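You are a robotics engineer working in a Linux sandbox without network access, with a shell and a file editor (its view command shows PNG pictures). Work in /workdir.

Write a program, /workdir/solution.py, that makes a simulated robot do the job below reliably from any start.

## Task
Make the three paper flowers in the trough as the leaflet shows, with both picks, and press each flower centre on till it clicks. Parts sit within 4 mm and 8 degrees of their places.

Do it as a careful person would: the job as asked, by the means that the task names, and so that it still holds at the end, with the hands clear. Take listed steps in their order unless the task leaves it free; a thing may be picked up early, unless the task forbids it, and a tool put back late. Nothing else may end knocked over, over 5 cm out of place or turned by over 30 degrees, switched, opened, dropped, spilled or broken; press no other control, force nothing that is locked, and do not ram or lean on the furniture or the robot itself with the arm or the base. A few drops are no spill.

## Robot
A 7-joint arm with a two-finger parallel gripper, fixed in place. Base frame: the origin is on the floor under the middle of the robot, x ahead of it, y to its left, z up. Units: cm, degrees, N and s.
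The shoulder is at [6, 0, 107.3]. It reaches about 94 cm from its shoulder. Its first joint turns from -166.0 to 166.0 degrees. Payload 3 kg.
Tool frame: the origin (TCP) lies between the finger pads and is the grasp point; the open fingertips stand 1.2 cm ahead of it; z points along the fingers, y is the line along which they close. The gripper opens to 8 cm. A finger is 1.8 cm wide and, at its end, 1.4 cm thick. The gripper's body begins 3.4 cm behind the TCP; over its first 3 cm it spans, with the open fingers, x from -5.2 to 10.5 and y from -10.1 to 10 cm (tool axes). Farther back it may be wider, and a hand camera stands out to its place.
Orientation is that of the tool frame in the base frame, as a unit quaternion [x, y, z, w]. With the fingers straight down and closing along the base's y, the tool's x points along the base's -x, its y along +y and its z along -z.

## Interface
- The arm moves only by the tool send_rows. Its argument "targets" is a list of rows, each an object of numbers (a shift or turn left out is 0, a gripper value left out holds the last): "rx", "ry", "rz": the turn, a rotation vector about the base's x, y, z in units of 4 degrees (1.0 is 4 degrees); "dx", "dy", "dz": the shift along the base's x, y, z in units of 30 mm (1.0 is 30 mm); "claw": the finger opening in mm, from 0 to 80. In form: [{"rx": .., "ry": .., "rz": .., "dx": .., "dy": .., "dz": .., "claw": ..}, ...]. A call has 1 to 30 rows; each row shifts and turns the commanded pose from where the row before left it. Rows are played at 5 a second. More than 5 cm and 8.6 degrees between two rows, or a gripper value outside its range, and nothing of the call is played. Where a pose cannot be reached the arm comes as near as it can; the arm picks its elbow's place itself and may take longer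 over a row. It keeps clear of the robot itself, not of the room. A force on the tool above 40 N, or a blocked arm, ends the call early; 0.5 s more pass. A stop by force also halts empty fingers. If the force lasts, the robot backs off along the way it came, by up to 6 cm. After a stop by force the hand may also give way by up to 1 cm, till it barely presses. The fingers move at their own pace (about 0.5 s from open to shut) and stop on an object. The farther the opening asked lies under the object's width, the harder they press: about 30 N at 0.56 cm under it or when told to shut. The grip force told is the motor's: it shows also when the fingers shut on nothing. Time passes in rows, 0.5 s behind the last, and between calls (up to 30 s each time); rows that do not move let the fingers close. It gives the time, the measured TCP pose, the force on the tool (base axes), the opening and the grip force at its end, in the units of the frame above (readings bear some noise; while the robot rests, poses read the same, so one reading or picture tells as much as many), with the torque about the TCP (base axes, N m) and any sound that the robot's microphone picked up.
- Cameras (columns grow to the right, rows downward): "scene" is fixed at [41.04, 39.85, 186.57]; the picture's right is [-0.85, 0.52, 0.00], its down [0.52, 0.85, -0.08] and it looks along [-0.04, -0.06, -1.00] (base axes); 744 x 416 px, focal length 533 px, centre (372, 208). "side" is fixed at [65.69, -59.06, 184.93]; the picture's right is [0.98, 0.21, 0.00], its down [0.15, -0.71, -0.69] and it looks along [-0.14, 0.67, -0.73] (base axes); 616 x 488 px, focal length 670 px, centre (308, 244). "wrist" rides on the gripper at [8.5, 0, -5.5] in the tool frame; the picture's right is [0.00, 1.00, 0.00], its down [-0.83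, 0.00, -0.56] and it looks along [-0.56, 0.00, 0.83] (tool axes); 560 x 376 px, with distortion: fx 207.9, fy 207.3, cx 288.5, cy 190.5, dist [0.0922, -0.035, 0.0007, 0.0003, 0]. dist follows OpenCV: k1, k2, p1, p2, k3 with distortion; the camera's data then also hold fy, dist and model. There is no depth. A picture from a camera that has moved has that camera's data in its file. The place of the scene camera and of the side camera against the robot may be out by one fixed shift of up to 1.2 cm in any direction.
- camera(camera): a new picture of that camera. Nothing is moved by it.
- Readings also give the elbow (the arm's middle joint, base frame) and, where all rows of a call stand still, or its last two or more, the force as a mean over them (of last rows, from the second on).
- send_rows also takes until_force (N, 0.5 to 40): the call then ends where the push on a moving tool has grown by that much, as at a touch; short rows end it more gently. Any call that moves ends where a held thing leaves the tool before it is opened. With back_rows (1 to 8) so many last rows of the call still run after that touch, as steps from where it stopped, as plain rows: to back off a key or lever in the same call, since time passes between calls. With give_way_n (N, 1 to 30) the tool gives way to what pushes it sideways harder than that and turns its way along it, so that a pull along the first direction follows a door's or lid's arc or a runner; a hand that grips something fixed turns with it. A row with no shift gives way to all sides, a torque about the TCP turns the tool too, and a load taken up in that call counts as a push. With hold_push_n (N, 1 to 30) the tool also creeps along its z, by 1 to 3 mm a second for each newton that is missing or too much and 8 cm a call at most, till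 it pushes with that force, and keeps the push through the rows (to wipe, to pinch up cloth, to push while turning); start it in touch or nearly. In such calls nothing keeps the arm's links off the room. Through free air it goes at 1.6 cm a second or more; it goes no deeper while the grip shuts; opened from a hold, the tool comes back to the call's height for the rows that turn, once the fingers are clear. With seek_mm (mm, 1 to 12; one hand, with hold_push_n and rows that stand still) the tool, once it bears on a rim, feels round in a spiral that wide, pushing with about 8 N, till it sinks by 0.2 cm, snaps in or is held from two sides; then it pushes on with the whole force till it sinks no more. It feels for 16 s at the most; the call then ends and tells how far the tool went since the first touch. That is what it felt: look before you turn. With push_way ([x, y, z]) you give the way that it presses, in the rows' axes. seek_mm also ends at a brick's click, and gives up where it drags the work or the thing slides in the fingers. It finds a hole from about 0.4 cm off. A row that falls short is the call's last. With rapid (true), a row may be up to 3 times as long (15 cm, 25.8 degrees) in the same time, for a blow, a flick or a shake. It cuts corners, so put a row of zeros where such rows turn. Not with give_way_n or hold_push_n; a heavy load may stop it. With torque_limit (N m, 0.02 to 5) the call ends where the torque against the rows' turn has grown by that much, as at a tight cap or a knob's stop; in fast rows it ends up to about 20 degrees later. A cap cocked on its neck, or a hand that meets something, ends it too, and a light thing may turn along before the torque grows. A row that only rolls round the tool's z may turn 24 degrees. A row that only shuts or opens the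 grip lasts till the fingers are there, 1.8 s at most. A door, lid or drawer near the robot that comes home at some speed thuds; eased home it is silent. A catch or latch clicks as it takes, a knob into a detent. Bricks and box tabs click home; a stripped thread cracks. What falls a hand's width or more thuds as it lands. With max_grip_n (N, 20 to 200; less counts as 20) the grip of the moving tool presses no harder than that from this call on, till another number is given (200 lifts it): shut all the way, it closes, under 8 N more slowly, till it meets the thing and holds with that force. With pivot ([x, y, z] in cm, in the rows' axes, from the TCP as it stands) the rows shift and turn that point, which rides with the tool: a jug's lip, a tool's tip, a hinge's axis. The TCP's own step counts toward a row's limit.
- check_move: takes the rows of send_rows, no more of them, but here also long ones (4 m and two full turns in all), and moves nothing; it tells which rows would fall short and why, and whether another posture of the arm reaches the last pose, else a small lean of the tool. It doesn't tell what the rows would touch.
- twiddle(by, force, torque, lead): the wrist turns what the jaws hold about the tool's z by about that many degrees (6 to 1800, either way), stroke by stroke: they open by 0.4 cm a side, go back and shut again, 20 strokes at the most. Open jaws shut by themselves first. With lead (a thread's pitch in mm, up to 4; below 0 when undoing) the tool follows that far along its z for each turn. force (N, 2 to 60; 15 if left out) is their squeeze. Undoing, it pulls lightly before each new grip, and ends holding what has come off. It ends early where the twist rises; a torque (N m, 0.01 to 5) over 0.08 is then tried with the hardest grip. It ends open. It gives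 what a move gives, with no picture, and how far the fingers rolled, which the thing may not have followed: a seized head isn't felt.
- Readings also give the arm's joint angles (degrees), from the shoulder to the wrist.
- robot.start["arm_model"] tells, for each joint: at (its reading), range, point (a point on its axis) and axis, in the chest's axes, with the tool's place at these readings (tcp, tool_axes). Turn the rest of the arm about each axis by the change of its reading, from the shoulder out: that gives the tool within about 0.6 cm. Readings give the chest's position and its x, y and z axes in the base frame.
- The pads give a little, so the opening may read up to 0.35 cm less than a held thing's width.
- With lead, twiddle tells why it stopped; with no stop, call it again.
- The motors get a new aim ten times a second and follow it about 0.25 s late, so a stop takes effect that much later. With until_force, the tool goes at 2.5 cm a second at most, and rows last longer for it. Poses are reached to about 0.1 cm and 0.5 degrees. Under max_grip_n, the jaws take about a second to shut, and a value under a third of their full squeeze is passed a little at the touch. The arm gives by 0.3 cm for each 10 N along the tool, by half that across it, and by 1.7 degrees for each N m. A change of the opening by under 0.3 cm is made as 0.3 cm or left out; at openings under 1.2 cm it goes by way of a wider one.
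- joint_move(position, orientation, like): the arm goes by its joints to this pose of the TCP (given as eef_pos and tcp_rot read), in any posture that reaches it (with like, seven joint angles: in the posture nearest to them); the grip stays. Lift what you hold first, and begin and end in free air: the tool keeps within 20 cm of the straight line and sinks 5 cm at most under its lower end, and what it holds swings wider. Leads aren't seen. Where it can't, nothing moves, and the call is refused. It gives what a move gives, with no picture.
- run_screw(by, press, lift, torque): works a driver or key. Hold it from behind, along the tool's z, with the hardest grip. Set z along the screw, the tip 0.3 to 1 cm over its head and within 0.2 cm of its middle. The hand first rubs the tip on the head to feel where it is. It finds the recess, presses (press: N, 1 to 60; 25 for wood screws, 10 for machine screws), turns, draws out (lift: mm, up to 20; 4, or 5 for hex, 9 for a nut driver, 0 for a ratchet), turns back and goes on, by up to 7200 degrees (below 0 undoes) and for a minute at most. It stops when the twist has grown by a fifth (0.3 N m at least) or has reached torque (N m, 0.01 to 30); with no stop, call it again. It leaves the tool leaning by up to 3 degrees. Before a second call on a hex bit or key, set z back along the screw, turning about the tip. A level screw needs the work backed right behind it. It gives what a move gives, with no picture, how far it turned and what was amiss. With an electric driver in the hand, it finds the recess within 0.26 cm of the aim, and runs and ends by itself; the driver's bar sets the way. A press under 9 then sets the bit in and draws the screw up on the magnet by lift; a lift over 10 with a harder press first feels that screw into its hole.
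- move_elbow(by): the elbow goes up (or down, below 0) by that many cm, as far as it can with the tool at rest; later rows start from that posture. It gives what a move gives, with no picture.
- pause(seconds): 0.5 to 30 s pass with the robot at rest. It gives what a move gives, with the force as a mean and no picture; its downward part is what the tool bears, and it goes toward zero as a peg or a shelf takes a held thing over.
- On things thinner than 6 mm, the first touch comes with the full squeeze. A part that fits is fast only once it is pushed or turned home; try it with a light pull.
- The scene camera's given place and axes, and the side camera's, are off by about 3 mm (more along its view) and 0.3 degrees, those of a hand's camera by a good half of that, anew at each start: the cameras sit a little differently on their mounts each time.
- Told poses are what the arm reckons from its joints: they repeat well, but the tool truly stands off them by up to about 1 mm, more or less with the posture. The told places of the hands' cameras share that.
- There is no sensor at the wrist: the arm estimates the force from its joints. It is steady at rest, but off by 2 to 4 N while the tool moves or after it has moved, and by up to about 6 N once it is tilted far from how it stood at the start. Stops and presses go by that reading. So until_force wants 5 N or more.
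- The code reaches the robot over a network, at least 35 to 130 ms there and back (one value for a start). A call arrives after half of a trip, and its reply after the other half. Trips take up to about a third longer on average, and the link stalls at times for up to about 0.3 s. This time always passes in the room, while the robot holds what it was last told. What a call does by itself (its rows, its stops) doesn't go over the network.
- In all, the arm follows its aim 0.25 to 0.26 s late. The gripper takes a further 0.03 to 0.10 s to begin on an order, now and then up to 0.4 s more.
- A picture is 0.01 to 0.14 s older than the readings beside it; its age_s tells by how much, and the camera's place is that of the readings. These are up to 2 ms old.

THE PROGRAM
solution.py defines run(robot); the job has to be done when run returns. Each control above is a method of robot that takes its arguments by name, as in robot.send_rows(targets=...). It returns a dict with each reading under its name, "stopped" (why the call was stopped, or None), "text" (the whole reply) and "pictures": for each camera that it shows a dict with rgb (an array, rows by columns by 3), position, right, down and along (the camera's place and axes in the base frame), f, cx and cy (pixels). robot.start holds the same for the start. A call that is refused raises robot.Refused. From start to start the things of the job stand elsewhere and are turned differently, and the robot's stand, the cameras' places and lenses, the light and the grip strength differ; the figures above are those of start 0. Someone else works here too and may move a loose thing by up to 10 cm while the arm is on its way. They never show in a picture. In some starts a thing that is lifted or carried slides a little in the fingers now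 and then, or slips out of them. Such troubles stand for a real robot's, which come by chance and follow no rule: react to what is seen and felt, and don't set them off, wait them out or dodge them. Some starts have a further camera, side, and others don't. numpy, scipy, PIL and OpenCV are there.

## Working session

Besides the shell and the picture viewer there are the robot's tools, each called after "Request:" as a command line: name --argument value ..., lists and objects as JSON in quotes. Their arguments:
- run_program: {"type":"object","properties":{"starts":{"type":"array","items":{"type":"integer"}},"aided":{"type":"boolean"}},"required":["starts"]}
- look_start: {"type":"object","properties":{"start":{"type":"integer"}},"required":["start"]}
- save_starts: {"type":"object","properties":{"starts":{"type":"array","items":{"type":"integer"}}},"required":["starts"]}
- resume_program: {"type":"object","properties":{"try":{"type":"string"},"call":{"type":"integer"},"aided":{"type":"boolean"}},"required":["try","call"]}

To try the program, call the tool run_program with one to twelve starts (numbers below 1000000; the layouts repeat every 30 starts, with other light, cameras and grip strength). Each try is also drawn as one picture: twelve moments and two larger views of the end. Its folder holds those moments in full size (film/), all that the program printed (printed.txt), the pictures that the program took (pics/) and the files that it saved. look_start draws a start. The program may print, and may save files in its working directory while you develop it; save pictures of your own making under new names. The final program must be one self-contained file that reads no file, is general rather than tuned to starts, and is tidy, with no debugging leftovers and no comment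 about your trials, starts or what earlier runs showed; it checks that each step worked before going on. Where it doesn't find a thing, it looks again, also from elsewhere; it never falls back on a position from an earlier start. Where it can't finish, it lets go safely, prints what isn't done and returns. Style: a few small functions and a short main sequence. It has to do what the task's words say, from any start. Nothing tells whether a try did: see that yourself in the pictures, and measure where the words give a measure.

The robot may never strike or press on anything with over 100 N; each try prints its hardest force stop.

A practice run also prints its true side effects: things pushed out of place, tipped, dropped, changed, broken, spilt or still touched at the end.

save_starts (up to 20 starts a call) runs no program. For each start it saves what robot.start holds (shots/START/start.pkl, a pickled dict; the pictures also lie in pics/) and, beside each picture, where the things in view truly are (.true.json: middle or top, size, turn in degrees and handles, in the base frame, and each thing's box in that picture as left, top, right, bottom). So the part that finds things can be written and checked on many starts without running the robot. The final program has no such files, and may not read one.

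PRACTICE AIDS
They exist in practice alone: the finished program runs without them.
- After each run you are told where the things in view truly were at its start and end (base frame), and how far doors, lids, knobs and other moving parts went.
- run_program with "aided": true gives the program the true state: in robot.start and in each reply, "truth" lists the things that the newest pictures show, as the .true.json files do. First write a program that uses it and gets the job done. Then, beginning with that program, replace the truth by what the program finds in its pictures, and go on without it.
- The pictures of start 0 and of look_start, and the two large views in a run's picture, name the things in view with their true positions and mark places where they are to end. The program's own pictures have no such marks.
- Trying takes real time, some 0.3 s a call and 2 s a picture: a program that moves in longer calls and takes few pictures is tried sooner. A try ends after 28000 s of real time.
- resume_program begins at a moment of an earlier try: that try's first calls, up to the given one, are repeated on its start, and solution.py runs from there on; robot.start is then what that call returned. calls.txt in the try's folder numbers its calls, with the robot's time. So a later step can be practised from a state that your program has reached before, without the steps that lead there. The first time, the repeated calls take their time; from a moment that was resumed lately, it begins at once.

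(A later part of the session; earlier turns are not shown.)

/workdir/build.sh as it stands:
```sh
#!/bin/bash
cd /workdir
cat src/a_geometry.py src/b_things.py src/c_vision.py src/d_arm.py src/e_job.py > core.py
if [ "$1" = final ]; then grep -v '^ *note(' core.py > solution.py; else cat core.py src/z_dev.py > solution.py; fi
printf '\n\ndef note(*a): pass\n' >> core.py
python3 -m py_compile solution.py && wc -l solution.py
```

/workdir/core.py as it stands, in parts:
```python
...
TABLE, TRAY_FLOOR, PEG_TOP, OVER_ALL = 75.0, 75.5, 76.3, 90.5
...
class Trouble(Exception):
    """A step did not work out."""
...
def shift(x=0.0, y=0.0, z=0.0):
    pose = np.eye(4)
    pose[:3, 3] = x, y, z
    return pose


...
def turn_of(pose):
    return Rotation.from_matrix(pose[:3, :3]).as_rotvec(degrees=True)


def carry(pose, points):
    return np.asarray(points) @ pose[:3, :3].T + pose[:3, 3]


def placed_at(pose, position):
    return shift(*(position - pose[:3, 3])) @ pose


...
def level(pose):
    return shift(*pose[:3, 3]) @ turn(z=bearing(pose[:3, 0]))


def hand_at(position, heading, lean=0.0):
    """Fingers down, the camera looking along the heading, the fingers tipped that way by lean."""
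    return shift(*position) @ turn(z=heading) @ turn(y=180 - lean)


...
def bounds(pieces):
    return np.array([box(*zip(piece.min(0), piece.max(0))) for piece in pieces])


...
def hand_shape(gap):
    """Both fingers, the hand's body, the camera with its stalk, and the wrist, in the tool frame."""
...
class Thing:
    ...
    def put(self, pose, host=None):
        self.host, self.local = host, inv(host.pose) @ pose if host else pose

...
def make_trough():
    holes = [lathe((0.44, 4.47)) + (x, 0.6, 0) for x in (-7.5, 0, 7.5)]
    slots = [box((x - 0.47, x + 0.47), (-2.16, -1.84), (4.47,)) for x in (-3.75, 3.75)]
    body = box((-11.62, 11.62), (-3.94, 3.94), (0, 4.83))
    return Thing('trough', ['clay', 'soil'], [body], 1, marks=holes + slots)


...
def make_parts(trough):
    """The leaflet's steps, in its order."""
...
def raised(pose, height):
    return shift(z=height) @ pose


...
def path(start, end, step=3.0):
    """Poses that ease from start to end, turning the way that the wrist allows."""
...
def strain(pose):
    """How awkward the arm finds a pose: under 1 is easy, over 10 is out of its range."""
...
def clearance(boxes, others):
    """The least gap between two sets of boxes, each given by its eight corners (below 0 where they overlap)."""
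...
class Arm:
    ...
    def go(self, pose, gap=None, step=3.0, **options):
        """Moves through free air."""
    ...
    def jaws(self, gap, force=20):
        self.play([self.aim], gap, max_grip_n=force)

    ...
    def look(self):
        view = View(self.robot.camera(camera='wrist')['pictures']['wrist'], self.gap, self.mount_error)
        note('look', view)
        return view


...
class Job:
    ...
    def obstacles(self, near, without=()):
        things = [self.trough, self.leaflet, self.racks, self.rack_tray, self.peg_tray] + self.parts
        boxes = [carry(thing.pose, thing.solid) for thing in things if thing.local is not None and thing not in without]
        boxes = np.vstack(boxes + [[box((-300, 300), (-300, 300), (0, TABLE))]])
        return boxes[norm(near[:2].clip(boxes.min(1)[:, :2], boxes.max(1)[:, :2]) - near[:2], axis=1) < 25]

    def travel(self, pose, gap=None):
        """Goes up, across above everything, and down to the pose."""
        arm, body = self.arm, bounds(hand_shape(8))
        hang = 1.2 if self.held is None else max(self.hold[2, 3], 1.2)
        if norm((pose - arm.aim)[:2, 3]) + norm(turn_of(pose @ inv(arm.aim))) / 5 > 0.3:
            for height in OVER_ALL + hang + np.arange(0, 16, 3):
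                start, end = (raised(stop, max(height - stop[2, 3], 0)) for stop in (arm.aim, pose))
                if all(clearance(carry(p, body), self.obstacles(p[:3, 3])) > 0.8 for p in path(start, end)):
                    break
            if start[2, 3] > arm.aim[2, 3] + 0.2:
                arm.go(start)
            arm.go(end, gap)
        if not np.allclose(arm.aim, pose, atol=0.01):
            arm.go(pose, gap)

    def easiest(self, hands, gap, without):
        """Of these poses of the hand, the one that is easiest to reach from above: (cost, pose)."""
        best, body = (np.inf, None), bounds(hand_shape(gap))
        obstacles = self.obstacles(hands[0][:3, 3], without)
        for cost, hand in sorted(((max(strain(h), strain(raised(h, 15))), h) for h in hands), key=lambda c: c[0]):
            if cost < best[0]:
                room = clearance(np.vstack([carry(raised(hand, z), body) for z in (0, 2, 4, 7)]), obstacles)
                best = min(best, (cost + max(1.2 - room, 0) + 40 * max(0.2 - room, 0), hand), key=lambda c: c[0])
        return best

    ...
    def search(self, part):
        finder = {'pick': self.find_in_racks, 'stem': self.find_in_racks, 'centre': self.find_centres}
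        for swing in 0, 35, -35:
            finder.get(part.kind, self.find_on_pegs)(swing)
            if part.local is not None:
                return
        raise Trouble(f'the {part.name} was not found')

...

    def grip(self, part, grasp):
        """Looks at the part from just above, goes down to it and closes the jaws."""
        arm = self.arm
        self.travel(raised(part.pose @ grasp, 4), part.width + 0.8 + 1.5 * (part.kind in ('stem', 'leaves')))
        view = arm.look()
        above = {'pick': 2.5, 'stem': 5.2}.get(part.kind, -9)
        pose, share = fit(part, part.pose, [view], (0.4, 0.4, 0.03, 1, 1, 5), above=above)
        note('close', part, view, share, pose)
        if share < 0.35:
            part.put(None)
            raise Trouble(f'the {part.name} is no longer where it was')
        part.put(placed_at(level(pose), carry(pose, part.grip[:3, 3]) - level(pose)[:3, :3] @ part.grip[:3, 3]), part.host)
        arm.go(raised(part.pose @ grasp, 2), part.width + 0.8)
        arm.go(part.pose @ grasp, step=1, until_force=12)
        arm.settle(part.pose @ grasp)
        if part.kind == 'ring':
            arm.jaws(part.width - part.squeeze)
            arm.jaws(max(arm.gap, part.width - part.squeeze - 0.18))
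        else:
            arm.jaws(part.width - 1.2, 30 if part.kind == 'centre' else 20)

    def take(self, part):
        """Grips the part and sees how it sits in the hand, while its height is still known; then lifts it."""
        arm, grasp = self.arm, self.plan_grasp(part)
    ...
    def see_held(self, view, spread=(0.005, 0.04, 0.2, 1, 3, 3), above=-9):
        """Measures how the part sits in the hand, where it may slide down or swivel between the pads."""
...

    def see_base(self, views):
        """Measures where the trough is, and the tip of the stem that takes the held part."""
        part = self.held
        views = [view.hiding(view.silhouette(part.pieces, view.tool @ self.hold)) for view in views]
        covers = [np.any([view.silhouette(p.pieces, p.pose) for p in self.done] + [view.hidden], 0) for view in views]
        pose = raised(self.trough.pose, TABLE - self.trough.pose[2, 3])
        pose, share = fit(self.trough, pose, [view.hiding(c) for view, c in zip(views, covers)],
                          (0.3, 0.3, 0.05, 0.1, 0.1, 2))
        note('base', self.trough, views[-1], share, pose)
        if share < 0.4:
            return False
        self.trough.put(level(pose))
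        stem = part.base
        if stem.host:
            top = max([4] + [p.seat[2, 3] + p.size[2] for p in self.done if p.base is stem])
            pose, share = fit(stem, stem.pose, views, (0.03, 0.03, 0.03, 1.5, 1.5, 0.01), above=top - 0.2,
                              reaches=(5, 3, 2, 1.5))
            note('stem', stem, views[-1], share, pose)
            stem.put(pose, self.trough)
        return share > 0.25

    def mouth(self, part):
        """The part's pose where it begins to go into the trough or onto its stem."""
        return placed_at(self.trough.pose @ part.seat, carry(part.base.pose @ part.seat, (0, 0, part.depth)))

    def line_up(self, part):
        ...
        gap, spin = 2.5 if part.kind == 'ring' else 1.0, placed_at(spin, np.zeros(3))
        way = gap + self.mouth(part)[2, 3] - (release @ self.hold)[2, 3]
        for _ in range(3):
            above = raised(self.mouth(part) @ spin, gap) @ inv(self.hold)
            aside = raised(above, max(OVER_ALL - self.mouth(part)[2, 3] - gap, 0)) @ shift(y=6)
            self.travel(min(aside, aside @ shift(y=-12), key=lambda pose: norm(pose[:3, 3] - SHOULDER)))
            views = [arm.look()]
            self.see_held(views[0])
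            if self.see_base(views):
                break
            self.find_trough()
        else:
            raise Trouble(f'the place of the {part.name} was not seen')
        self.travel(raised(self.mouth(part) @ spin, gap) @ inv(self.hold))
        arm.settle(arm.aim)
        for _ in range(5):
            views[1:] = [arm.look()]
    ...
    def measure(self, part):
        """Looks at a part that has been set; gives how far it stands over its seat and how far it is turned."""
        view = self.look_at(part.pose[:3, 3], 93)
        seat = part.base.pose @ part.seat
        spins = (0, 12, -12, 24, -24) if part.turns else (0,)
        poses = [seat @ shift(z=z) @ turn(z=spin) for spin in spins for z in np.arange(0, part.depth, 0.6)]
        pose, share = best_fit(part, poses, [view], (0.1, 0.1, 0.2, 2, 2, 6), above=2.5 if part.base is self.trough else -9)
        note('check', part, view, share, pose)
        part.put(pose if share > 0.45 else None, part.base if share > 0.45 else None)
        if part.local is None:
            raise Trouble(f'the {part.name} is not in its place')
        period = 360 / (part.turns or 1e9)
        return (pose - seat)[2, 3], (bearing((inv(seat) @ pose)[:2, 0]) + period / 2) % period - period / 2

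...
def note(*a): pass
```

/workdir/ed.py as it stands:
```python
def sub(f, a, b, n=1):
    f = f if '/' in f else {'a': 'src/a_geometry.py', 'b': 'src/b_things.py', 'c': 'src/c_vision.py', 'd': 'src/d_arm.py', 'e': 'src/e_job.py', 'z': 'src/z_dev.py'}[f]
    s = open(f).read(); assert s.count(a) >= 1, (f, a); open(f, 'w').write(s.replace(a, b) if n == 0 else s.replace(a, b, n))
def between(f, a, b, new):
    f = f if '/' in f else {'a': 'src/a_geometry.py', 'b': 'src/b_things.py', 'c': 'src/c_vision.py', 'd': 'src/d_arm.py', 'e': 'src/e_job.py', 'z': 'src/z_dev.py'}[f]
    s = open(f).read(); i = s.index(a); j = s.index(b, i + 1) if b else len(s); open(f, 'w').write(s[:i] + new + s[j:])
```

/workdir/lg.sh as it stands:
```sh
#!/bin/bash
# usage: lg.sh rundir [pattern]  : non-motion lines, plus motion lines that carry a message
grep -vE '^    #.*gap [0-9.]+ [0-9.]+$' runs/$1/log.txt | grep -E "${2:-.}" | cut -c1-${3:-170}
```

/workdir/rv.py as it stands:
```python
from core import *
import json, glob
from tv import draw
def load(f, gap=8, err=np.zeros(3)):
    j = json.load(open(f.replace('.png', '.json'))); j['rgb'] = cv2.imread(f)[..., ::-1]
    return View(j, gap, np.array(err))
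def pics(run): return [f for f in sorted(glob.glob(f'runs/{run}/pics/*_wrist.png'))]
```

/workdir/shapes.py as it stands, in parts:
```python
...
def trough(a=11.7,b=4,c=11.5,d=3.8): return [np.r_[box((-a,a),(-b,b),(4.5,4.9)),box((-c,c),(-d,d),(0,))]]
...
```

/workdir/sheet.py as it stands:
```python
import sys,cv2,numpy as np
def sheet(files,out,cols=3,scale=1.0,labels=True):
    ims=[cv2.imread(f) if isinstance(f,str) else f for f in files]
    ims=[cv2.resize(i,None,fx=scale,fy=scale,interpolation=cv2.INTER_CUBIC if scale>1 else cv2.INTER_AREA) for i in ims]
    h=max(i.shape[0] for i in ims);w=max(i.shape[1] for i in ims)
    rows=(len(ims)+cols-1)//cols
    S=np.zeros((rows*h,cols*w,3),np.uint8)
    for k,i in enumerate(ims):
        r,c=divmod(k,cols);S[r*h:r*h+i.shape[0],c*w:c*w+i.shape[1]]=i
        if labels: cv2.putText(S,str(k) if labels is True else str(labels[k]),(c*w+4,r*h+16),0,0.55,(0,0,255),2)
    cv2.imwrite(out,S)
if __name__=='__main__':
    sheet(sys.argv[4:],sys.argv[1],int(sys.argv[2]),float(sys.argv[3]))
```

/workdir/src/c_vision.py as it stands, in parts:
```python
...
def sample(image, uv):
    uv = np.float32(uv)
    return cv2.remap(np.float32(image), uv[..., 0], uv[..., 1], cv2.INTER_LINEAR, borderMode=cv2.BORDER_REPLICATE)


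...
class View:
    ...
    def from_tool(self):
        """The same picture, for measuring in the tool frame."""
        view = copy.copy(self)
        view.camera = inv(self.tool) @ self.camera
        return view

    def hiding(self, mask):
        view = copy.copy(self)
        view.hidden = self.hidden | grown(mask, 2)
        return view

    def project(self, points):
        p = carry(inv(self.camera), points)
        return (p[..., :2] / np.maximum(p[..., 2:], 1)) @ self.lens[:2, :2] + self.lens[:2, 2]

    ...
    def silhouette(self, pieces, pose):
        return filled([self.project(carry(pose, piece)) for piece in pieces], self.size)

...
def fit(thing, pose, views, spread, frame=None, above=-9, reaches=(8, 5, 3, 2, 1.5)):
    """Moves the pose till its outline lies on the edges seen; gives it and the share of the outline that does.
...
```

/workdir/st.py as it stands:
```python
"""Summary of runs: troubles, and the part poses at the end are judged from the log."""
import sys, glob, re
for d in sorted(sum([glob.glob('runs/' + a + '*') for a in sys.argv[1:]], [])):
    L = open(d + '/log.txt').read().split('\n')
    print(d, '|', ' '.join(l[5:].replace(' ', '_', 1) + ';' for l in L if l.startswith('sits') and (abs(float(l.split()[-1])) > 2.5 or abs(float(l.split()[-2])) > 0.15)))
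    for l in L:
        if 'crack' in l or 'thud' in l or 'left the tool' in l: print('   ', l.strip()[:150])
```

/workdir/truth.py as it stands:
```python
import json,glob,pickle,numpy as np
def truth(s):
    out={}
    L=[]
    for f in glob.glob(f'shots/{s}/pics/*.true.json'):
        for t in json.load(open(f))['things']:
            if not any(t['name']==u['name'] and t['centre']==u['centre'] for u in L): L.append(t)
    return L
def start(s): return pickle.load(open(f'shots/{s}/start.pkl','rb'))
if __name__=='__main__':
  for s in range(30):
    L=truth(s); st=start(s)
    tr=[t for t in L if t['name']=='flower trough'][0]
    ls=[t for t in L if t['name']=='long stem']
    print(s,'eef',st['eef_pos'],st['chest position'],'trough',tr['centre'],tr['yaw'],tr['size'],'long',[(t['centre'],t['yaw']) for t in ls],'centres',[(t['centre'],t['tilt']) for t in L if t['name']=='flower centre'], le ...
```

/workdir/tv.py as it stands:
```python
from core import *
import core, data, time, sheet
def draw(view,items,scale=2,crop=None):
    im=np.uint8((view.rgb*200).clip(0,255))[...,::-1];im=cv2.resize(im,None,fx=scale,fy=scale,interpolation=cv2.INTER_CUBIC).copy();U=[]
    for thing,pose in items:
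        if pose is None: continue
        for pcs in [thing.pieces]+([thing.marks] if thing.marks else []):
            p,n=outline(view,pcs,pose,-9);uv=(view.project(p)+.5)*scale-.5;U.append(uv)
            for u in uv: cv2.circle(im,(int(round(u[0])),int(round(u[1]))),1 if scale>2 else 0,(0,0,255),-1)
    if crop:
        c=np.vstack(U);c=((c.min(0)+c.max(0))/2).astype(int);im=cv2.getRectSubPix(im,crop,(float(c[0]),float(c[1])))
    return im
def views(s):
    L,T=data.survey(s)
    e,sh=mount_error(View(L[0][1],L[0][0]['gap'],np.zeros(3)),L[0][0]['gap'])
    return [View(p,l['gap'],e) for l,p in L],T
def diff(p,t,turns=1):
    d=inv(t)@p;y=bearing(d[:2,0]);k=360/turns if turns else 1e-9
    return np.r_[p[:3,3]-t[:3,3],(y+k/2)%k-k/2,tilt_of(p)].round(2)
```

```bash
cd /workdir && grep -A14 'p83 held' runs/025_start1/log.txt | cut -c1-150 | tail -12; ls runs/025_start1/d08*; python3 sheet.py tmp/s.png 2 0.6 runs/025_start1/d080_held.jpg runs/025_start1/d083_place.jpg runs/025_start1/d057_place.jpg runs/025_start1/d08*check*
```

```text
miss [ 0.04 -0.02  0.07] [-0.77 -0.67 -0.91]
    #303 t417 n9 [49.53 38.47 92.58] h69 e[ 0.04 -0.01  0.03] F[0.6, -1.0, -1.1] gap 5.28 1.3
 p84 held yellow ring 0.62 [ 0.33 -0.01  1.33] change [ 0.   -0.    0.01] [-0.08  0.11 -0.12] | err [-0.02 -0.3   0.03] yaw 0.8 true tilt 1
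 p84 base trough 0.97 [48.96 38.6  74.83] yaw -129.3 tilt 0.0 | err [ 0.06  0.   -0.15] yaw -0.3 true tilt 0
 p84 stem dark green stem 0.97 [49.43 38.25 76.92] yaw -129.2 tilt 0.3 | err [ 0.12 -0.02 -0.18] yaw -0.0 true tilt 0
miss [-0.05  0.01 -0.02] [-0.67 -0.76 -1.06]
    #305 t420 n9 [49.51 38.47 92.53] h69 e[ 0.07 -0.02 -0.  ] F[-0.2, -1.1, -0.1] gap 5.28 1.2
 p85 held yellow ring 0.63 [ 0.33 -0.01  1.33] change [-0.  0. -0.] [-0.06 -0.03 -0.15] | err [-0.05 -0.3   0.08] yaw 0.9 true tilt 1
 p85 base trough 0.91 [48.96 38.6  74.83] yaw -129.3 tilt 0.0 | err [ 0.06  0.   -0.15] yaw -0.3 true tilt 0
 p85 stem dark green stem 0.95 [49.43 38.25 76.92] yaw -129.2 tilt 0.3 | err [ 0.13 -0.02 -0.18] yaw 0.0 true tilt 0
miss [-0.02  0.01  0.03] [-0.71 -0.78 -1.21]
    #307 t423 n12 [49.41 38.57 87.77] h69 e[-0.01  0.07  0.01] F[1.8, -1.6, -0.3] gap 5.31 1.7
runs/025_start1/d080_held.jpg
runs/025_start1/d081_held.jpg
runs/025_start1/d081_place.jpg
runs/025_start1/d082_held.jpg
runs/025_start1/d082_place.jpg
runs/025_start1/d083_held.jpg
runs/025_start1/d083_place.jpg
runs/025_start1/d084_held.jpg
runs/025_start1/d084_place.jpg
runs/025_start1/d085_held.jpg
runs/025_start1/d085_place.jpg
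runs/025_start1/d086_check_yellow_ring.jpg
```

View /workdir/tmp/s.png

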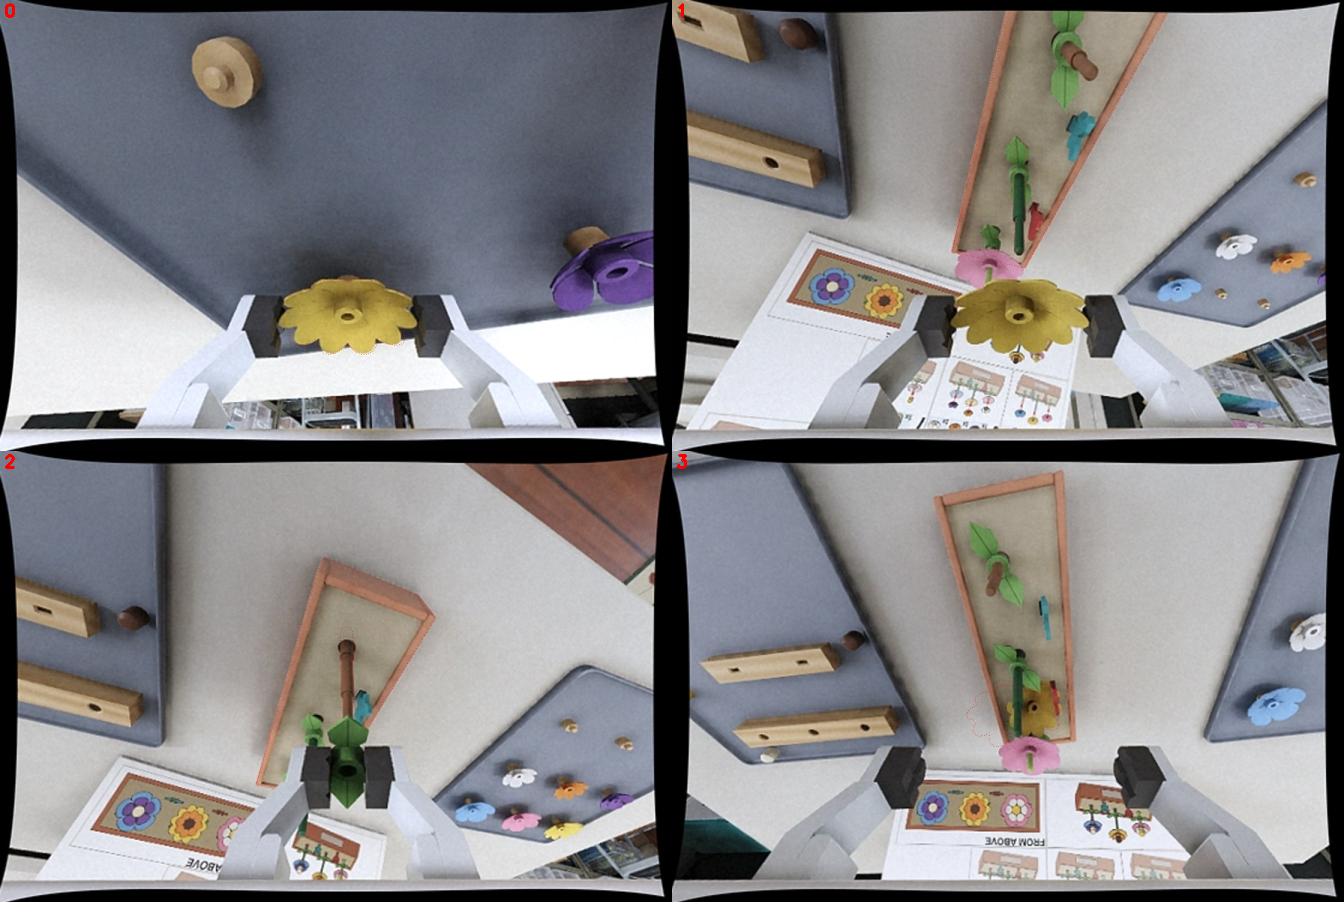

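```bash
cd /workdir && python3 - <<'E'
from ed import *
between('e', '    def travel(self', '    def easiest', '''    def is_free(self, poses, margin):
        """Tells whether the open hand, with what it holds, keeps that far from everything in these poses."""
        body = bounds(hand_shape(8))
        body = np.r_[body, carry(self.hold, self.held.solid)] if self.held else body
        return all(clearance(carry(pose, body), self.obstacles(pose[:3, 3])) > margin for pose in poses)

    def travel(self, pose, gap=None):
        """Goes up, across above everything, and down to the pose."""
        arm = self.arm
        hang = 1.2 if self.held is None else max(self.hold[2, 3], 1.2)
        if norm((pose - arm.aim)[:2, 3]) + norm(turn_of(pose @ inv(arm.aim))) / 5 > 0.5:
            for height in OVER_ALL + hang + np.arange(0, 16, 3):
                start, end = (raised(stop, max(height - stop[2, 3], 0)) for stop in (arm.aim, pose))
                if self.is_free(path(start, end), 0.8):
                    break
            if start[2, 3] > arm.aim[2, 3] + 0.2:
                arm.go(start)
            arm.go(end, gap)
        if not np.allclose(arm.aim, pose, atol=0.01):
            arm.go(pose, gap)

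    def beside(self, hand):
        """A pose to one side of this one, as low as is safe: a picture from each of the two tells depth."""
        for height, y in itertools.product(range(0, 16, 2), (7, -7)):
            pose = raised(hand @ shift(y=y), height)
            if strain(pose) < strain(hand) + 2 and self.is_free(path(pose, raised(hand, height)) + [pose, raised(pose, 4)], 1):
                break
        return pose, raised(hand, height)

''')
between('e', '    def grip(self', '        arm.go(raised(part.pose @ grasp, 2)', '''    def grip(self, part, grasp):
        """Looks at the part from the side and from just above, goes down to it and closes the jaws."""
        arm, views = self.arm, []
        hand, above = raised(part.pose @ grasp, 4), {'pick': 2.5, 'stem': 5.2}.get(part.kind, -9)
        aside, over = self.beside(hand)
        self.travel(aside, part.width + 0.8 + 1.5 * (part.kind in ('stem', 'leaves')))
        for stops in (), (over, hand):
            for stop in stops:
                arm.go(stop)
            views.append(arm.look())
            pose, share = fit(part, part.pose, views, (0.4, 0.4, 0.2 if stops else 0.01, 1, 1, 5), above=above)
            note('close', part, views[-1], share, pose)
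            if share < 0.35:
                part.put(None)
                raise Trouble(f'the {part.name} is no longer where it was')
            part.put(placed_at(level(pose), carry(pose, part.grip[:3, 3]) - level(pose)[:3, :3] @ part.grip[:3, 3]), part.host)
''')
between('e', '    def see_base(self', '    def mouth', '''    def see_base(self, part, views):
        """Measures where the trough is, and how the stem that takes the part leans; tells whether both were seen."""
        poses = [view.tool @ self.hold if self.held else part.pose for view in views]
        views = [view.hiding(view.silhouette(part.pieces, pose)) for view, pose in zip(views, poses)]
        covers = [np.any([view.silhouette(p.pieces, p.pose) for p in self.done] + [view.hidden], 0) for view in views]
        pose, share = fit(self.trough, self.trough.pose, [view.hiding(cover) for view, cover in zip(views, covers)],
                          (0.3, 0.3, 0.15, 0.1, 0.1, 2))
        note('base', self.trough, views[-1], share, pose)
        if share < 0.4:
            return False
        self.trough.put(level(pose))
        stem = part.base
        if stem.host:
            top = max([4] + [p.seat[2, 3] + p.size[2] for p in self.done if p.base is stem])
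            pose, share = fit(stem, stem.pose, views, (0.02, 0.02, 0.01, 1.5, 1.5, 0.01), above=top - 0.2,
                              reaches=(5, 3, 2, 1.5))
            note('stem', stem, views[-1], share, pose)
            stem.put(pose, self.trough)
        return share > 0.25

''')
sub('e', 'self.see_base(views)', 'self.see_base(part, views)', 0)
sub('e', """        if part.kind == 'ring':
            arm.go(raised(start, 0.1 - way), step=0.4)
""", """        if part.kind == 'ring':
            hold = self.hold
            arm.go(raised(start, part.depth - way - 0.4), step=0.4)
            self.see_held(arm.look())
            if norm((self.hold - hold)[:3, 3]) > 0.2 or norm(turn_of(self.hold @ inv(hold))) > 6:
                raise Trouble(f'the {part.name} did not go on')
            arm.go(raised(start, 0.1 - way), step=0.4)
""")
sub('e', """        seat = part.base.pose @ part.seat
        spins =""", """        self.see_base(part, [view])
        seat = part.base.pose @ part.seat
        spins =""")
sub('e', "[view], (0.1, 0.1, 0.2, 2, 2, 6), above", "[view], (0.05, 0.05, 0.2, 2, 2, 6), 0.6, above")
E
./build.sh
```

```text
1060 solution.py
```

Request:
run_program --starts '[1,2]' --aided true

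```text
start 1: the program ran to its end; ended at 128 s after 97 calls; force stops 0; side effects: none; picture: runs/026_start1/film.png
truly, at the start (base frame, cm): flower trough middle [48.9, 38.6, 77.4], turned -129.0 degrees; short stem middle [74.5, 27.7, 79.9], turned -41.0 degrees; leaf pair middle [25.1, 51.4, 76.7], turned -49.0 degrees; large petal ring middle [29.6, 70.3, 76.9], turned -39.0 degrees; small petal ring middle [30.5, 58.0, 76.8], turned -39.0 degrees; long stem middle [79.3, 23.4, 81.4], turned -41.0 degrees; leaf pair middle [18.6, 56.8, 76.7], turned -34.0 degrees; large petal ring middle [23.0, 75.7, 76.9], turned -39.0 degrees; small petal ring middle [23.9, 63.4, 76.8], turned -39.0 degrees; medium stem middle [69.6, 32.0, 80.6], turned -41.0 degrees; leaf pair middle [12.0, 62.1, 76.7], turned -19.0 degrees; large petal ring middle [36.3, 64.9, 76.9], turned -39.0 degrees; small petal ring middle [17.4, 68.7, 76.8], turned -39.0 degrees; heart pick middle [71.1, 18.7, 78.3], turned -41.0 degrees; butterfly pick middle [65.5, 23.6, 78.3], turned -41.0 degrees; flower centre middle [80.3, 14.2, 76.3], turned 88.0 degrees
truly, at the end (base frame, cm): flower trough middle [48.9, 38.6, 77.4], turned -129.0 degrees; short stem middle [74.5, 27.7, 79.9], turned -41.0 degrees; leaf pair middle [25.1, 51.4, 76.7], turned -49.0 degrees; large petal ring middle [29.6, 70.3, 76.9], turned -39.0 degrees; small petal ring middle [30.5, 58.0, 76.8], turned -39.0 degrees; long stem middle [79.3, 23.4, 81.4], turned -41.0 degrees; leaf pair middle [18.6, 56.8, 76.7], turned -34.0 degrees; large petal ring middle [23.0, 75.7, 76.9], turned -39.0 degrees; small petal ring middle [23.9, 63.4, 76.8], turned -39.0 degrees; medium stem middle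 [69.6, 32.0, 80.6], turned -41.0 degrees; leaf pair middle [12.0, 62.1, 76.7], turned -19.0 degrees; large petal ring middle [36.3, 64.9, 76.9], turned -39.0 degrees; small petal ring middle [17.4, 68.7, 76.8], turned -39.0 degrees; heart pick middle [49.7, 42.8, 80.0], turned 51.0 degrees; butterfly pick middle [46.1, 38.5, 80.6], turned 50.0 degrees; flower centre middle [80.3, 14.2, 76.3], turned 88.0 degrees
Trying again: the teal pick is not in the hand
Trying again: the teal pick was not found
Trying again: the teal pick was not found
Trying again: the teal pick was not found
Trying again: the teal pick was not found
Trying again: the teal pick was not found
Not done (the teal pick could not be set): teal pick, dark green stem, light brown stem, light green stem, green leaves, green leaves, green leaves, pink ring, yellow ring, blue ring, white ring, orange ring, purple ring, yellow centre, brown centre, cream centre
calls 97 pics 33 cpu 5 done 1

start 2: the program ran to its end; ended at 774 s after 568 calls; force stops 0; side effects: none; picture: runs/026_start2/film.png
truly, at the start (base frame, cm): flower trough middle [46.2, 40.2, 77.4], turned 167.0 degrees; short stem middle [73.3, 25.0, 79.9], turned -50.0 degrees; leaf pair middle [25.3, 50.4, 76.7], turned -51.0 degrees; large petal ring middle [30.4, 69.2, 76.9], turned -41.0 degrees; small petal ring middle [30.9, 56.8, 76.8], turned -41.0 degrees; long stem middle [77.5, 20.0, 81.4], turned -50.0 degrees; leaf pair middle [18.9, 56.0, 76.7], turned -36.0 degrees; large petal ring middle [24.0, 74.8, 76.9], turned -41.0 degrees; small petal ring middle [24.5, 62.4, 76.8], turned -41.0 degrees; medium stem middle [69.1, 30.0, 80.6], turned -50.0 degrees; leaf pair middle [12.5, 61.6, 76.7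], turned -21.0 degrees; large petal ring middle [36.9, 63.6, 76.9], turned -41.0 degrees; small petal ring middle [18.2, 68.0, 76.8], turned -41.0 degrees; heart pick middle [68.7, 16.5, 78.3], turned -50.0 degrees; butterfly pick middle [63.9, 22.2, 78.3], turned -50.0 degrees; flower centre middle [75.1, 12.7, 76.3], turned 161.0 degrees
truly, at the end (base frame, cm): flower trough middle [46.2, 40.2, 77.4], turned 167.0 degrees; short stem middle [53.4, 37.9, 81.5], turned -69.0 degrees; leaf pair middle [53.4, 37.9, 81.5], turned 12.0 degrees; large petal ring middle [53.4, 38.0, 83.9], turned -15.0 degrees; small petal ring middle [53.4, 37.9, 84.7], turned -17.0 degrees; long stem middle [46.1, 39.6, 83.0], turned -13.0 degrees; leaf pair middle [46.1, 39.6, 81.5], turned -173.0 degrees; large petal ring middle [46.1, 39.6, 86.9], turned -119.0 degrees; small petal ring middle [46.2, 39.6, 87.7], turned -56.0 degrees; medium stem middle [38.8, 41.3, 82.2], turned -45.0 degrees; leaf pair middle [38.8, 41.3, 81.5], turned -173.0 degrees; large petal ring middle [38.9, 41.3, 85.4], turned 26.0 degrees; small petal ring middle [38.8, 41.2, 86.2], turned -121.0 degrees; heart pick middle [50.3, 41.3, 79.9], turned -13.0 degrees; butterfly pick middle [43.0, 43.0, 79.9], turned -13.0 degrees; flower centre middle [53.4, 37.9, 85.9], turned -97.0 degrees
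Trying again: no room to take the brown centre
Trying again: no room to take the brown centre
Trying again: no room to take the brown centre
Trying again: no room to take the brown centre
Trying again: no room to take the brown centre
Trying again: the brown centre did not go in
Not done (the brown centre could not be set): brown centre, cream centre
calls 568 pics 166 cpu 30 done 15
```

```bash
cd /workdir && python3 st.py 026; ./lg.sh 026_start1 . 165 | grep -v -e found | sed -n '/PLAN red/,$p' | head -30; echo; ./lg.sh 026_start2 'centre|miss|snap' 165 | sed -n '/found yellow centre/,$p' | grep -v '^miss' | head -60
```

```text
runs/026_start1 | 
runs/026_start2 | yellow_ring -0.18 1.7;
#8 PLAN red pick 0.32 heading 49 lean 0
 p5 close red pick 0.97 [71.22 18.53 75.43] yaw 138.6 tilt 0.6 | err [ 0.12 -0.14 -0.01] yaw -0.4 true tilt 0
 p6 close red pick 0.97 [71.18 18.53 75.42] yaw 139.5 tilt 0.4 | err [ 0.08 -0.15 -0.02] yaw 0.5 true tilt 0
 p7 held red pick 0.82 [0.17 0.01 5.46] change [ 0.18  0.01 -0.  ] [-0.04  1.08  0.62] | err [-0.01 -0.24 -0.07] yaw -0.0 true tilt 0
 p8 held red pick 0.87 [0.07 0.03 5.44] change [-0.11  0.02 -0.02] [-0.2  -1.26  0.19] | err [ 0.03 -0.13 -0.02] yaw 0.5 true tilt 1
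 p8 base trough 1.00 [48.91 38.6  74.98] yaw -129.2 tilt 0.0 | err [ 0.01  0.   -0.01] yaw -0.2 true tilt 0
 p9 held red pick 0.80 [0.06 0.04 5.45] change [-0.    0.01  0.01] [-0.1  -0.05  0.06] | err [ 0.11 -0.12 -0.05] yaw -0.2 true tilt 0
 p9 base trough 1.00 [48.93 38.61 74.96] yaw -129.2 tilt 0.0 | err [ 0.03  0.   -0.02] yaw -0.2 true tilt 0
miss [ 0.05 -0.02 -0.03] [-0.16 -0.17  0.07]
 p10 held red pick 0.92 [0.06 0.02 5.45] change [-0.   -0.02 -0.  ] [ 0.17 -0.01  0.16] | err [ 0.12 -0.11  0.02] yaw -0.4 true tilt 0
 p10 base trough 1.00 [48.93 38.61 74.95] yaw -129.2 tilt 0.0 | err [ 0.03  0.01 -0.03] yaw -0.2 true tilt 0
miss [ 0.02 -0.03 -0.01] [-0.3  -0.08  0.23]
 p11 base trough 0.99 [48.94 38.55 74.94] yaw -129.2 tilt 0.0 | err [ 0.04 -0.05 -0.04] yaw -0.2 true tilt 0
 p11 check red pick 0.81 [49.76 42.71 77.03] yaw -129.4 tilt 0.3 | err [ 0.05 -0.09 -0.11] yaw -0.4 true tilt 0
sits red pick -0.01 -0.3
 p12 racks 0.91 [70.17 19.36 74.94] yaw 139.0 tilt 0.0 
#38 PLAN teal pick 0.35 heading 49 lean 0
 p13 close teal pick 0.90 [65.61 23.38 75.44] yaw 139.1 tilt 0.2 | err [ 0.11 -0.21  0.04] yaw 0.1 true tilt 0
 p14 close teal pick 0.86 [65.47 23.36 75.56] yaw 139.5 tilt 0.3 | err [-0.02 -0.23  0.16] yaw 0.5 true tilt 0
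 p15 held teal pick 0.71 [ 0.1  -0.02  5.44] change [ 0.1  -0.02  0.  ] [0.11 0.14 0.13] | err [-0.09 -0.31  0.11] yaw 0.3 true tilt 0
 p16 held teal pick 0.64 [-0.03 -0.02  5.46] change [-0.13 -0.01  0.02] [ 0.02 -1.57 -0.02] | err [ 0.2 -0.1  0.1] yaw 0.9 true tilt 0
 p16 base trough 1.00 [48.91 38.57 75.03] yaw -129.3 tilt 0.0 | err [ 0.01 -0.03  0.05] yaw -0.3 true tilt 0
 p17 held teal pick 0.35 [-0.63  0.02  5.41] change [-0.6   0.05 -0.06] [-0.56 -7.07  1.34] | err [0.23 0.22 0.08] yaw -0.5 true tilt 9
TROUBLE the teal pick is not in the hand
 p18 held teal pick 0.35 [-0.07  0.07  5.48] change [-0.04  0.09  0.02] [-0.82 -0.43  0.97] | err [0.39 0.06 0.04] yaw -0.2 true tilt 9
 p19 racks 0.95 [70.11 19.44 74.94] yaw 139.0 tilt 0.0 
 p20 racks 0.96 [70.14 19.42 74.97] yaw 138.9 tilt 0.0 
 p21 racks 0.93 [70.19 19.42 74.95] yaw 139.1 tilt 0.0 
 p22 racks 0.96 [70.12 19.45 74.94] yaw 139.0 tilt 0.0 
 p23 racks 0.95 [70.16 19.44 74.97] yaw 138.8 tilt 0.0 

 p131 found yellow centre 0.87 [75.21 12.56 75.5 ] yaw -6.4 tilt 0.0 | err [ 0.11 -0.14 -0.  ] yaw -0.0 true tilt 0
 p131 found brown centre 0.47 [52.12 30.47 75.  ] yaw 2.7 tilt 0.0 
 p131 found cream centre 0.61 [83.12 21.3  75.5 ] yaw -1.4 tilt 0.0 
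#454 PLAN yellow centre 1.56 heading 24 lean 0
 p132 close yellow centre 1.00 [75.17 12.65 75.5 ] yaw -6.3 tilt 0.1 | err [ 0.07 -0.05 -0.  ] yaw 0.0 true tilt 0
 p133 close yellow centre 0.98 [75.13 12.66 75.54] yaw -6.2 tilt 0.2 | err [ 0.03 -0.03  0.04] yaw 0.0 true tilt 0
 p134 held yellow centre 0.61 [-0.21 -0.01  1.44] change [-0.19 -0.01 -0.06] [  0.03 -20.51   0.17] | err [-0.08 -0.09  0.06] yaw -0.0 true tilt 0
 p135 held yellow centre 0.83 [-0.2  -0.01  1.46] change [0.01 0.   0.02] [0.01 0.57 0.03] | err [ 0.04 -0.09  0.11] yaw -0.0 true tilt 20
 p136 held yellow centre 1.00 [-0.21 -0.01  1.45] change [-0.01  0.   -0.02] [-0.03 -0.81  0.03] | err [ 0.03 -0.1   0.12] yaw -0.0 true tilt 20
 p137 held yellow centre 1.00 [-0.21 -0.01  1.46] change [ 0.   -0.    0.01] [0.01 0.19 0.03] | err [ 0.02 -0.13  0.09] yaw 0.0 true tilt 20
    #481 t659 n1 [53.52 38.43 86.41] h108 e[0.11 0.16 0.82] F[0.7, 0.4, 16.5] gap 1.46 31.1 heard: snap
 p138 check yellow centre 0.97 [53.37 37.97 85.17] yaw 167.7 tilt 2.1 | err [-0.05 -0.21  0.07] yaw 0.0 true tilt 2
sits yellow centre 0.02 0.0
 p141 found brown centre 0.42 [52.1  30.45 75.  ] yaw 3.4 tilt 0.0 
 p141 found cream centre 0.59 [83.07 21.32 75.51] yaw -1.0 tilt 0.0 
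#493 PLAN brown centre 12.00 None
TROUBLE no room to take the brown centre
 p144 found brown centre 0.45 [52.07 30.41 75.  ] yaw 3.9 tilt 0.0 
 p144 found cream centre 0.56 [83.1  21.28 75.5 ] yaw 0.4 tilt 0.0 
#500 PLAN brown centre 12.00 None
TROUBLE no room to take the brown centre
 p147 found brown centre 0.41 [52.07 30.41 75.  ] yaw 4.1 tilt 0.0 
 p147 found cream centre 0.59 [83.11 21.35 75.5 ] yaw 1.0 tilt 0.0 
#507 PLAN brown centre 12.00 None
TROUBLE no room to take the brown centre
 p150 found brown centre 0.46 [52.12 30.42 75.  ] yaw 2.8 tilt 0.0 
 p150 found cream centre 0.58 [83.07 21.33 75.5 ] yaw 0.9 tilt 0.0 
#514 PLAN brown centre 12.00 None
TROUBLE no room to take the brown centre
 p153 found brown centre 0.43 [52.1 30.4 75. ] yaw 3.4 tilt 0.0 
 p153 found cream centre 0.58 [83.06 21.33 75.5 ] yaw 1.1 tilt 0.0 
#521 PLAN brown centre 12.00 None
TROUBLE no room to take the brown centre
 p156 found brown centre 0.45 [52.11 30.4  75.  ] yaw 3.0 tilt 0.0 
 p156 found cream centre 0.54 [83.11 21.29 75.5 ] yaw 1.4 tilt 0.0 
#528 PLAN brown centre 11.87 heading 78 lean 7
 p157 close brown centre 0.39 [52.09 30.72 75.  ] yaw 2.9 tilt 0.0 
 p158 close brown centre 0.37 [52.09 30.64 75.02] yaw 3.2 tilt 0.1 
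 p159 held brown centre 0.55 [0.22 0.   1.39] change [ 0.09  0.   -0.11] [ 0.13 20.9  -0.32] 
 p160 held brown centre 0.74 [0.26 0.   1.4 ] change [0.04 0.   0.01] [ 0.05  2.85 -0.33] 
 p161 held brown centre 0.83 [0.27 0.01 1.38] change [ 0.01  0.01 -0.02] [ 0.05  0.63 -0.42] 
 p162 held brown centre 0.87 [0.28 0.01 1.38] change [0.01 0.   0.  ] [ 0.08  0.46 -0.57] 
 p163 held brown centre 0.83 [0.28 0.01 1.39] change [0. 0. 0.] [ 0.08  0.25 -0.55] 
 p164 held brown centre 0.68 [0.29 0.01 1.45] change [ 0.02 -0.    0.07] [ 0.14  1.1  -0.76] 
 p165 held brown centre 0.74 [ 0.31 -0.    1.45] change [ 0.02 -0.01 -0.  ] [ 0.13  1.27 -0.69] 
TROUBLE the brown centre did not go in
 p166 held brown centre 0.82 [0.32 0.   1.43] change [ 0.01  0.   -0.02] [-0.07  0.44  0.45] 
```

```bash
cd /workdir && grep -B1 -A8 'p16 held' runs/026_start1/log.txt | cut -c1-130; python3 sheet.py tmp/s.png 2 0.6 runs/026_start1/d016_held.jpg runs/026_start1/d017_held.jpg runs/026_start2/d157_close*.jpg runs/026_start2/d134_held.jpg
```

```text
    #52 t69 n19 [41.21 32.31 95.93] h141 e[ 0.02  0.03 -0.02] F[1.5, -1.6, 1.3] gap 2.67 18.0
 p16 held teal pick 0.64 [-0.03 -0.02  5.46] change [-0.13 -0.01  0.02] [ 0.02 -1.57 -0.02] | err [ 0.2 -0.1  0.1] yaw 0.9 true ti
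 p16 base trough 1.00 [48.91 38.57 75.03] yaw -129.3 tilt 0.0 | err [ 0.01 -0.03  0.05] yaw -0.3 true tilt 0
    #54 t70 n2 [44.95 37.06 95.88] h141 e[ 0.05  0.07 -0.08] F[0.0, -0.8, 0.6] gap 2.67 18.1
    #55 t71 n4 [44.93 37.   86.07] h141 e[ 0.03  0.01 -0.02] F[-0.3, -2.1, 1.4] gap 2.67 17.3
    #56 t74 n9 [44.87 36.97 86.1 ] h141 e[-0.03 -0.02  0.01] F[-0.7, -0.6, 0.8] gap 2.67 17.1
 p17 held teal pick 0.35 [-0.63  0.02  5.41] change [-0.6   0.05 -0.06] [-0.56 -7.07  1.34] | err [0.23 0.22 0.08] yaw -0.5 true t
TROUBLE the teal pick is not in the hand
 p18 held teal pick 0.35 [-0.07  0.07  5.48] change [-0.04  0.09  0.02] [-0.82 -0.43  0.97] | err [0.39 0.06 0.04] yaw -0.2 true t
    #59 t75 n1 [44.87 36.97 86.1 ] h141 e[-0.03 -0.02  0.01] F[-0.6, -0.5, 0.9] gap 3.66 0.0
```

View /workdir/tmp/s.png

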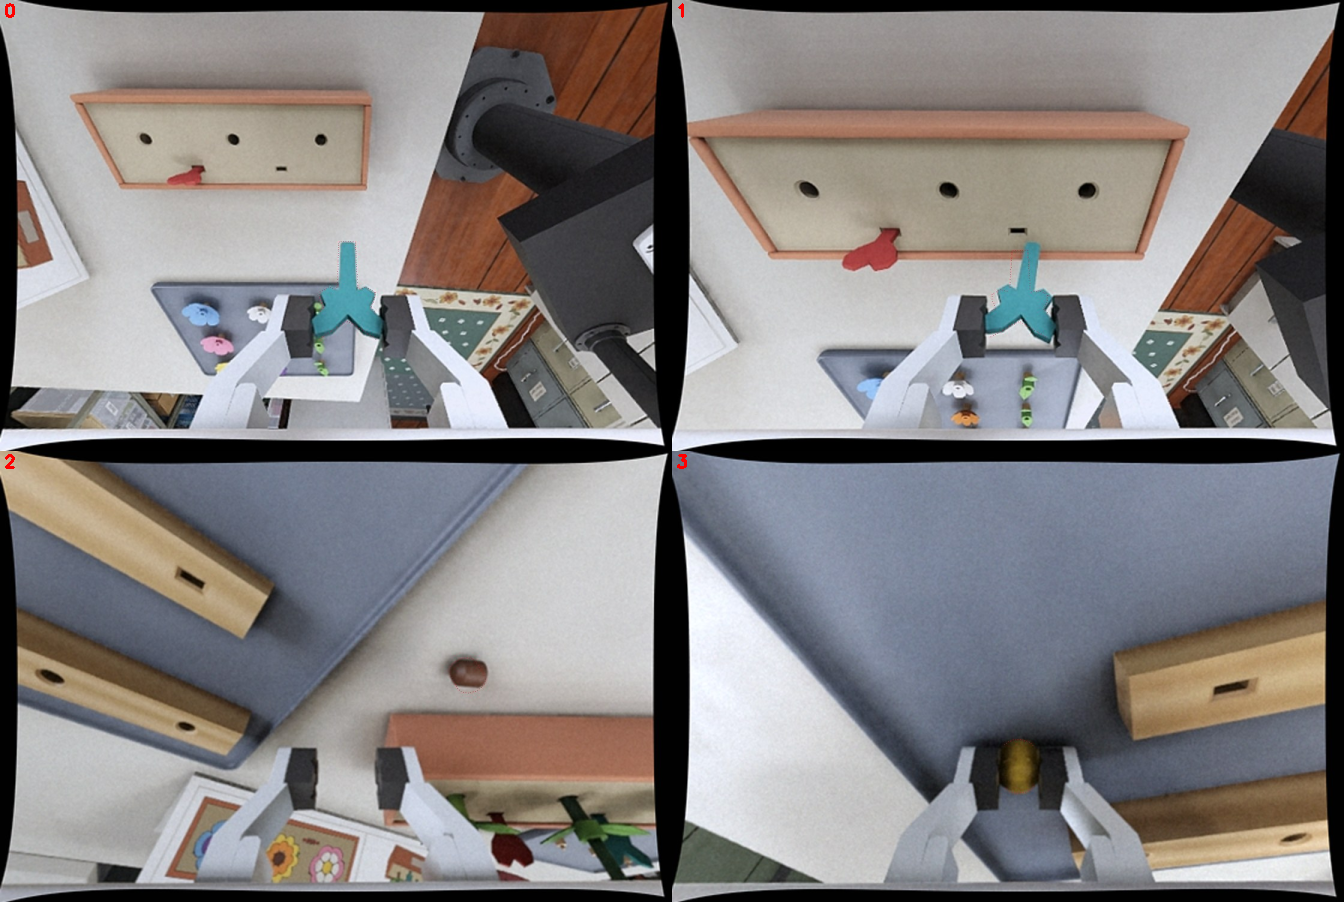

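```bash
cd /workdir && cat > tmp/t.py <<'E'
import sys; sys.path.insert(0, '.')
from rv import *
parts = make_parts(make_trough()); P = pics('026_start2'); import re
log = open('runs/026_start2/log.txt').read()
err = [float(x) for x in re.search(r'table .*\[([^\]]*)\]\n', log).group(1).split()]
out = []
for part, gap in (parts[0], 2.49), (parts[1], 2.67):
    m = list(re.finditer(r' p(\d+) held %s \S+ \[([^\]]*)\]' % part.name, log))[1]; print(m.group(0))
    v = load(P[int(m.group(1))], gap, err).from_tool()
    hold = inv(part.grip @ hand_at((0, 0, 0), 90)); hold[:3, 3] = [float(x) for x in m.group(2).split()]
    hold, sh = fit(part, hold, [v], (0.1, 0.04, 0.005, 1, 2, 3), frame=shift(z=.6)); print(sh)
    side = 0.15 * np.sign(carry(inv(hold), v.camera[:3, 3])[1])
    xs, zs = np.arange(-2, 2, .01), np.arange(6.5, -.5, -.01)
    G = np.stack(np.broadcast_arrays(xs[None], side, zs[:, None]), -1)
    im = np.uint8((sample(v.rgb, v.project(carry(hold, G))) * 220).clip(0, 255))[..., ::-1].copy()
    for piece in part.pieces:
        h = cv2.convexHull(np.float32(np.c_[(piece[:, 0] + 2) * 100, (6.5 - piece[:, 2]) * 100])); cv2.polylines(im, [np.int32(h)], True, (0, 255, 255), 1)
    for z in range(7): cv2.putText(im, str(z), (2, int((6.5 - z) * 100)), 0, .5, (255, 0, 0)); cv2.line(im, (0, int((6.5 - z) * 100)), (20, int((6.5 - z) * 100)), (255, 0, 0))
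    out.append(im)
cv2.imwrite('tmp/s.png', np.hstack(out))
E
python3 tmp/t.py; python3 -c "
import truth
print([ (t['name'],t['size']) for t in truth.truth(0) if 'pick' in t['name'] or 'centre' in t['name'] or 'leaf' in t['name']])"
```

```text
 p8 held red pick 0.62 [-0.03  0.04  5.53]
0.7663661481119912
 p15 held teal pick 0.80 [-0.01  0.07  5.52]
0.669982867333566
[('leaf pair', [5.7, 1.5, 0.9]), ('leaf pair', [5.7, 1.5, 0.9]), ('leaf pair', [5.7, 1.5, 0.9]), ('heart pick', [2.6, 0.3, 5.7]), ('butterfly pick', [2.8, 0.3, 5.7]), ('flower centre', [1.6, 1.6, 1.6])]
```

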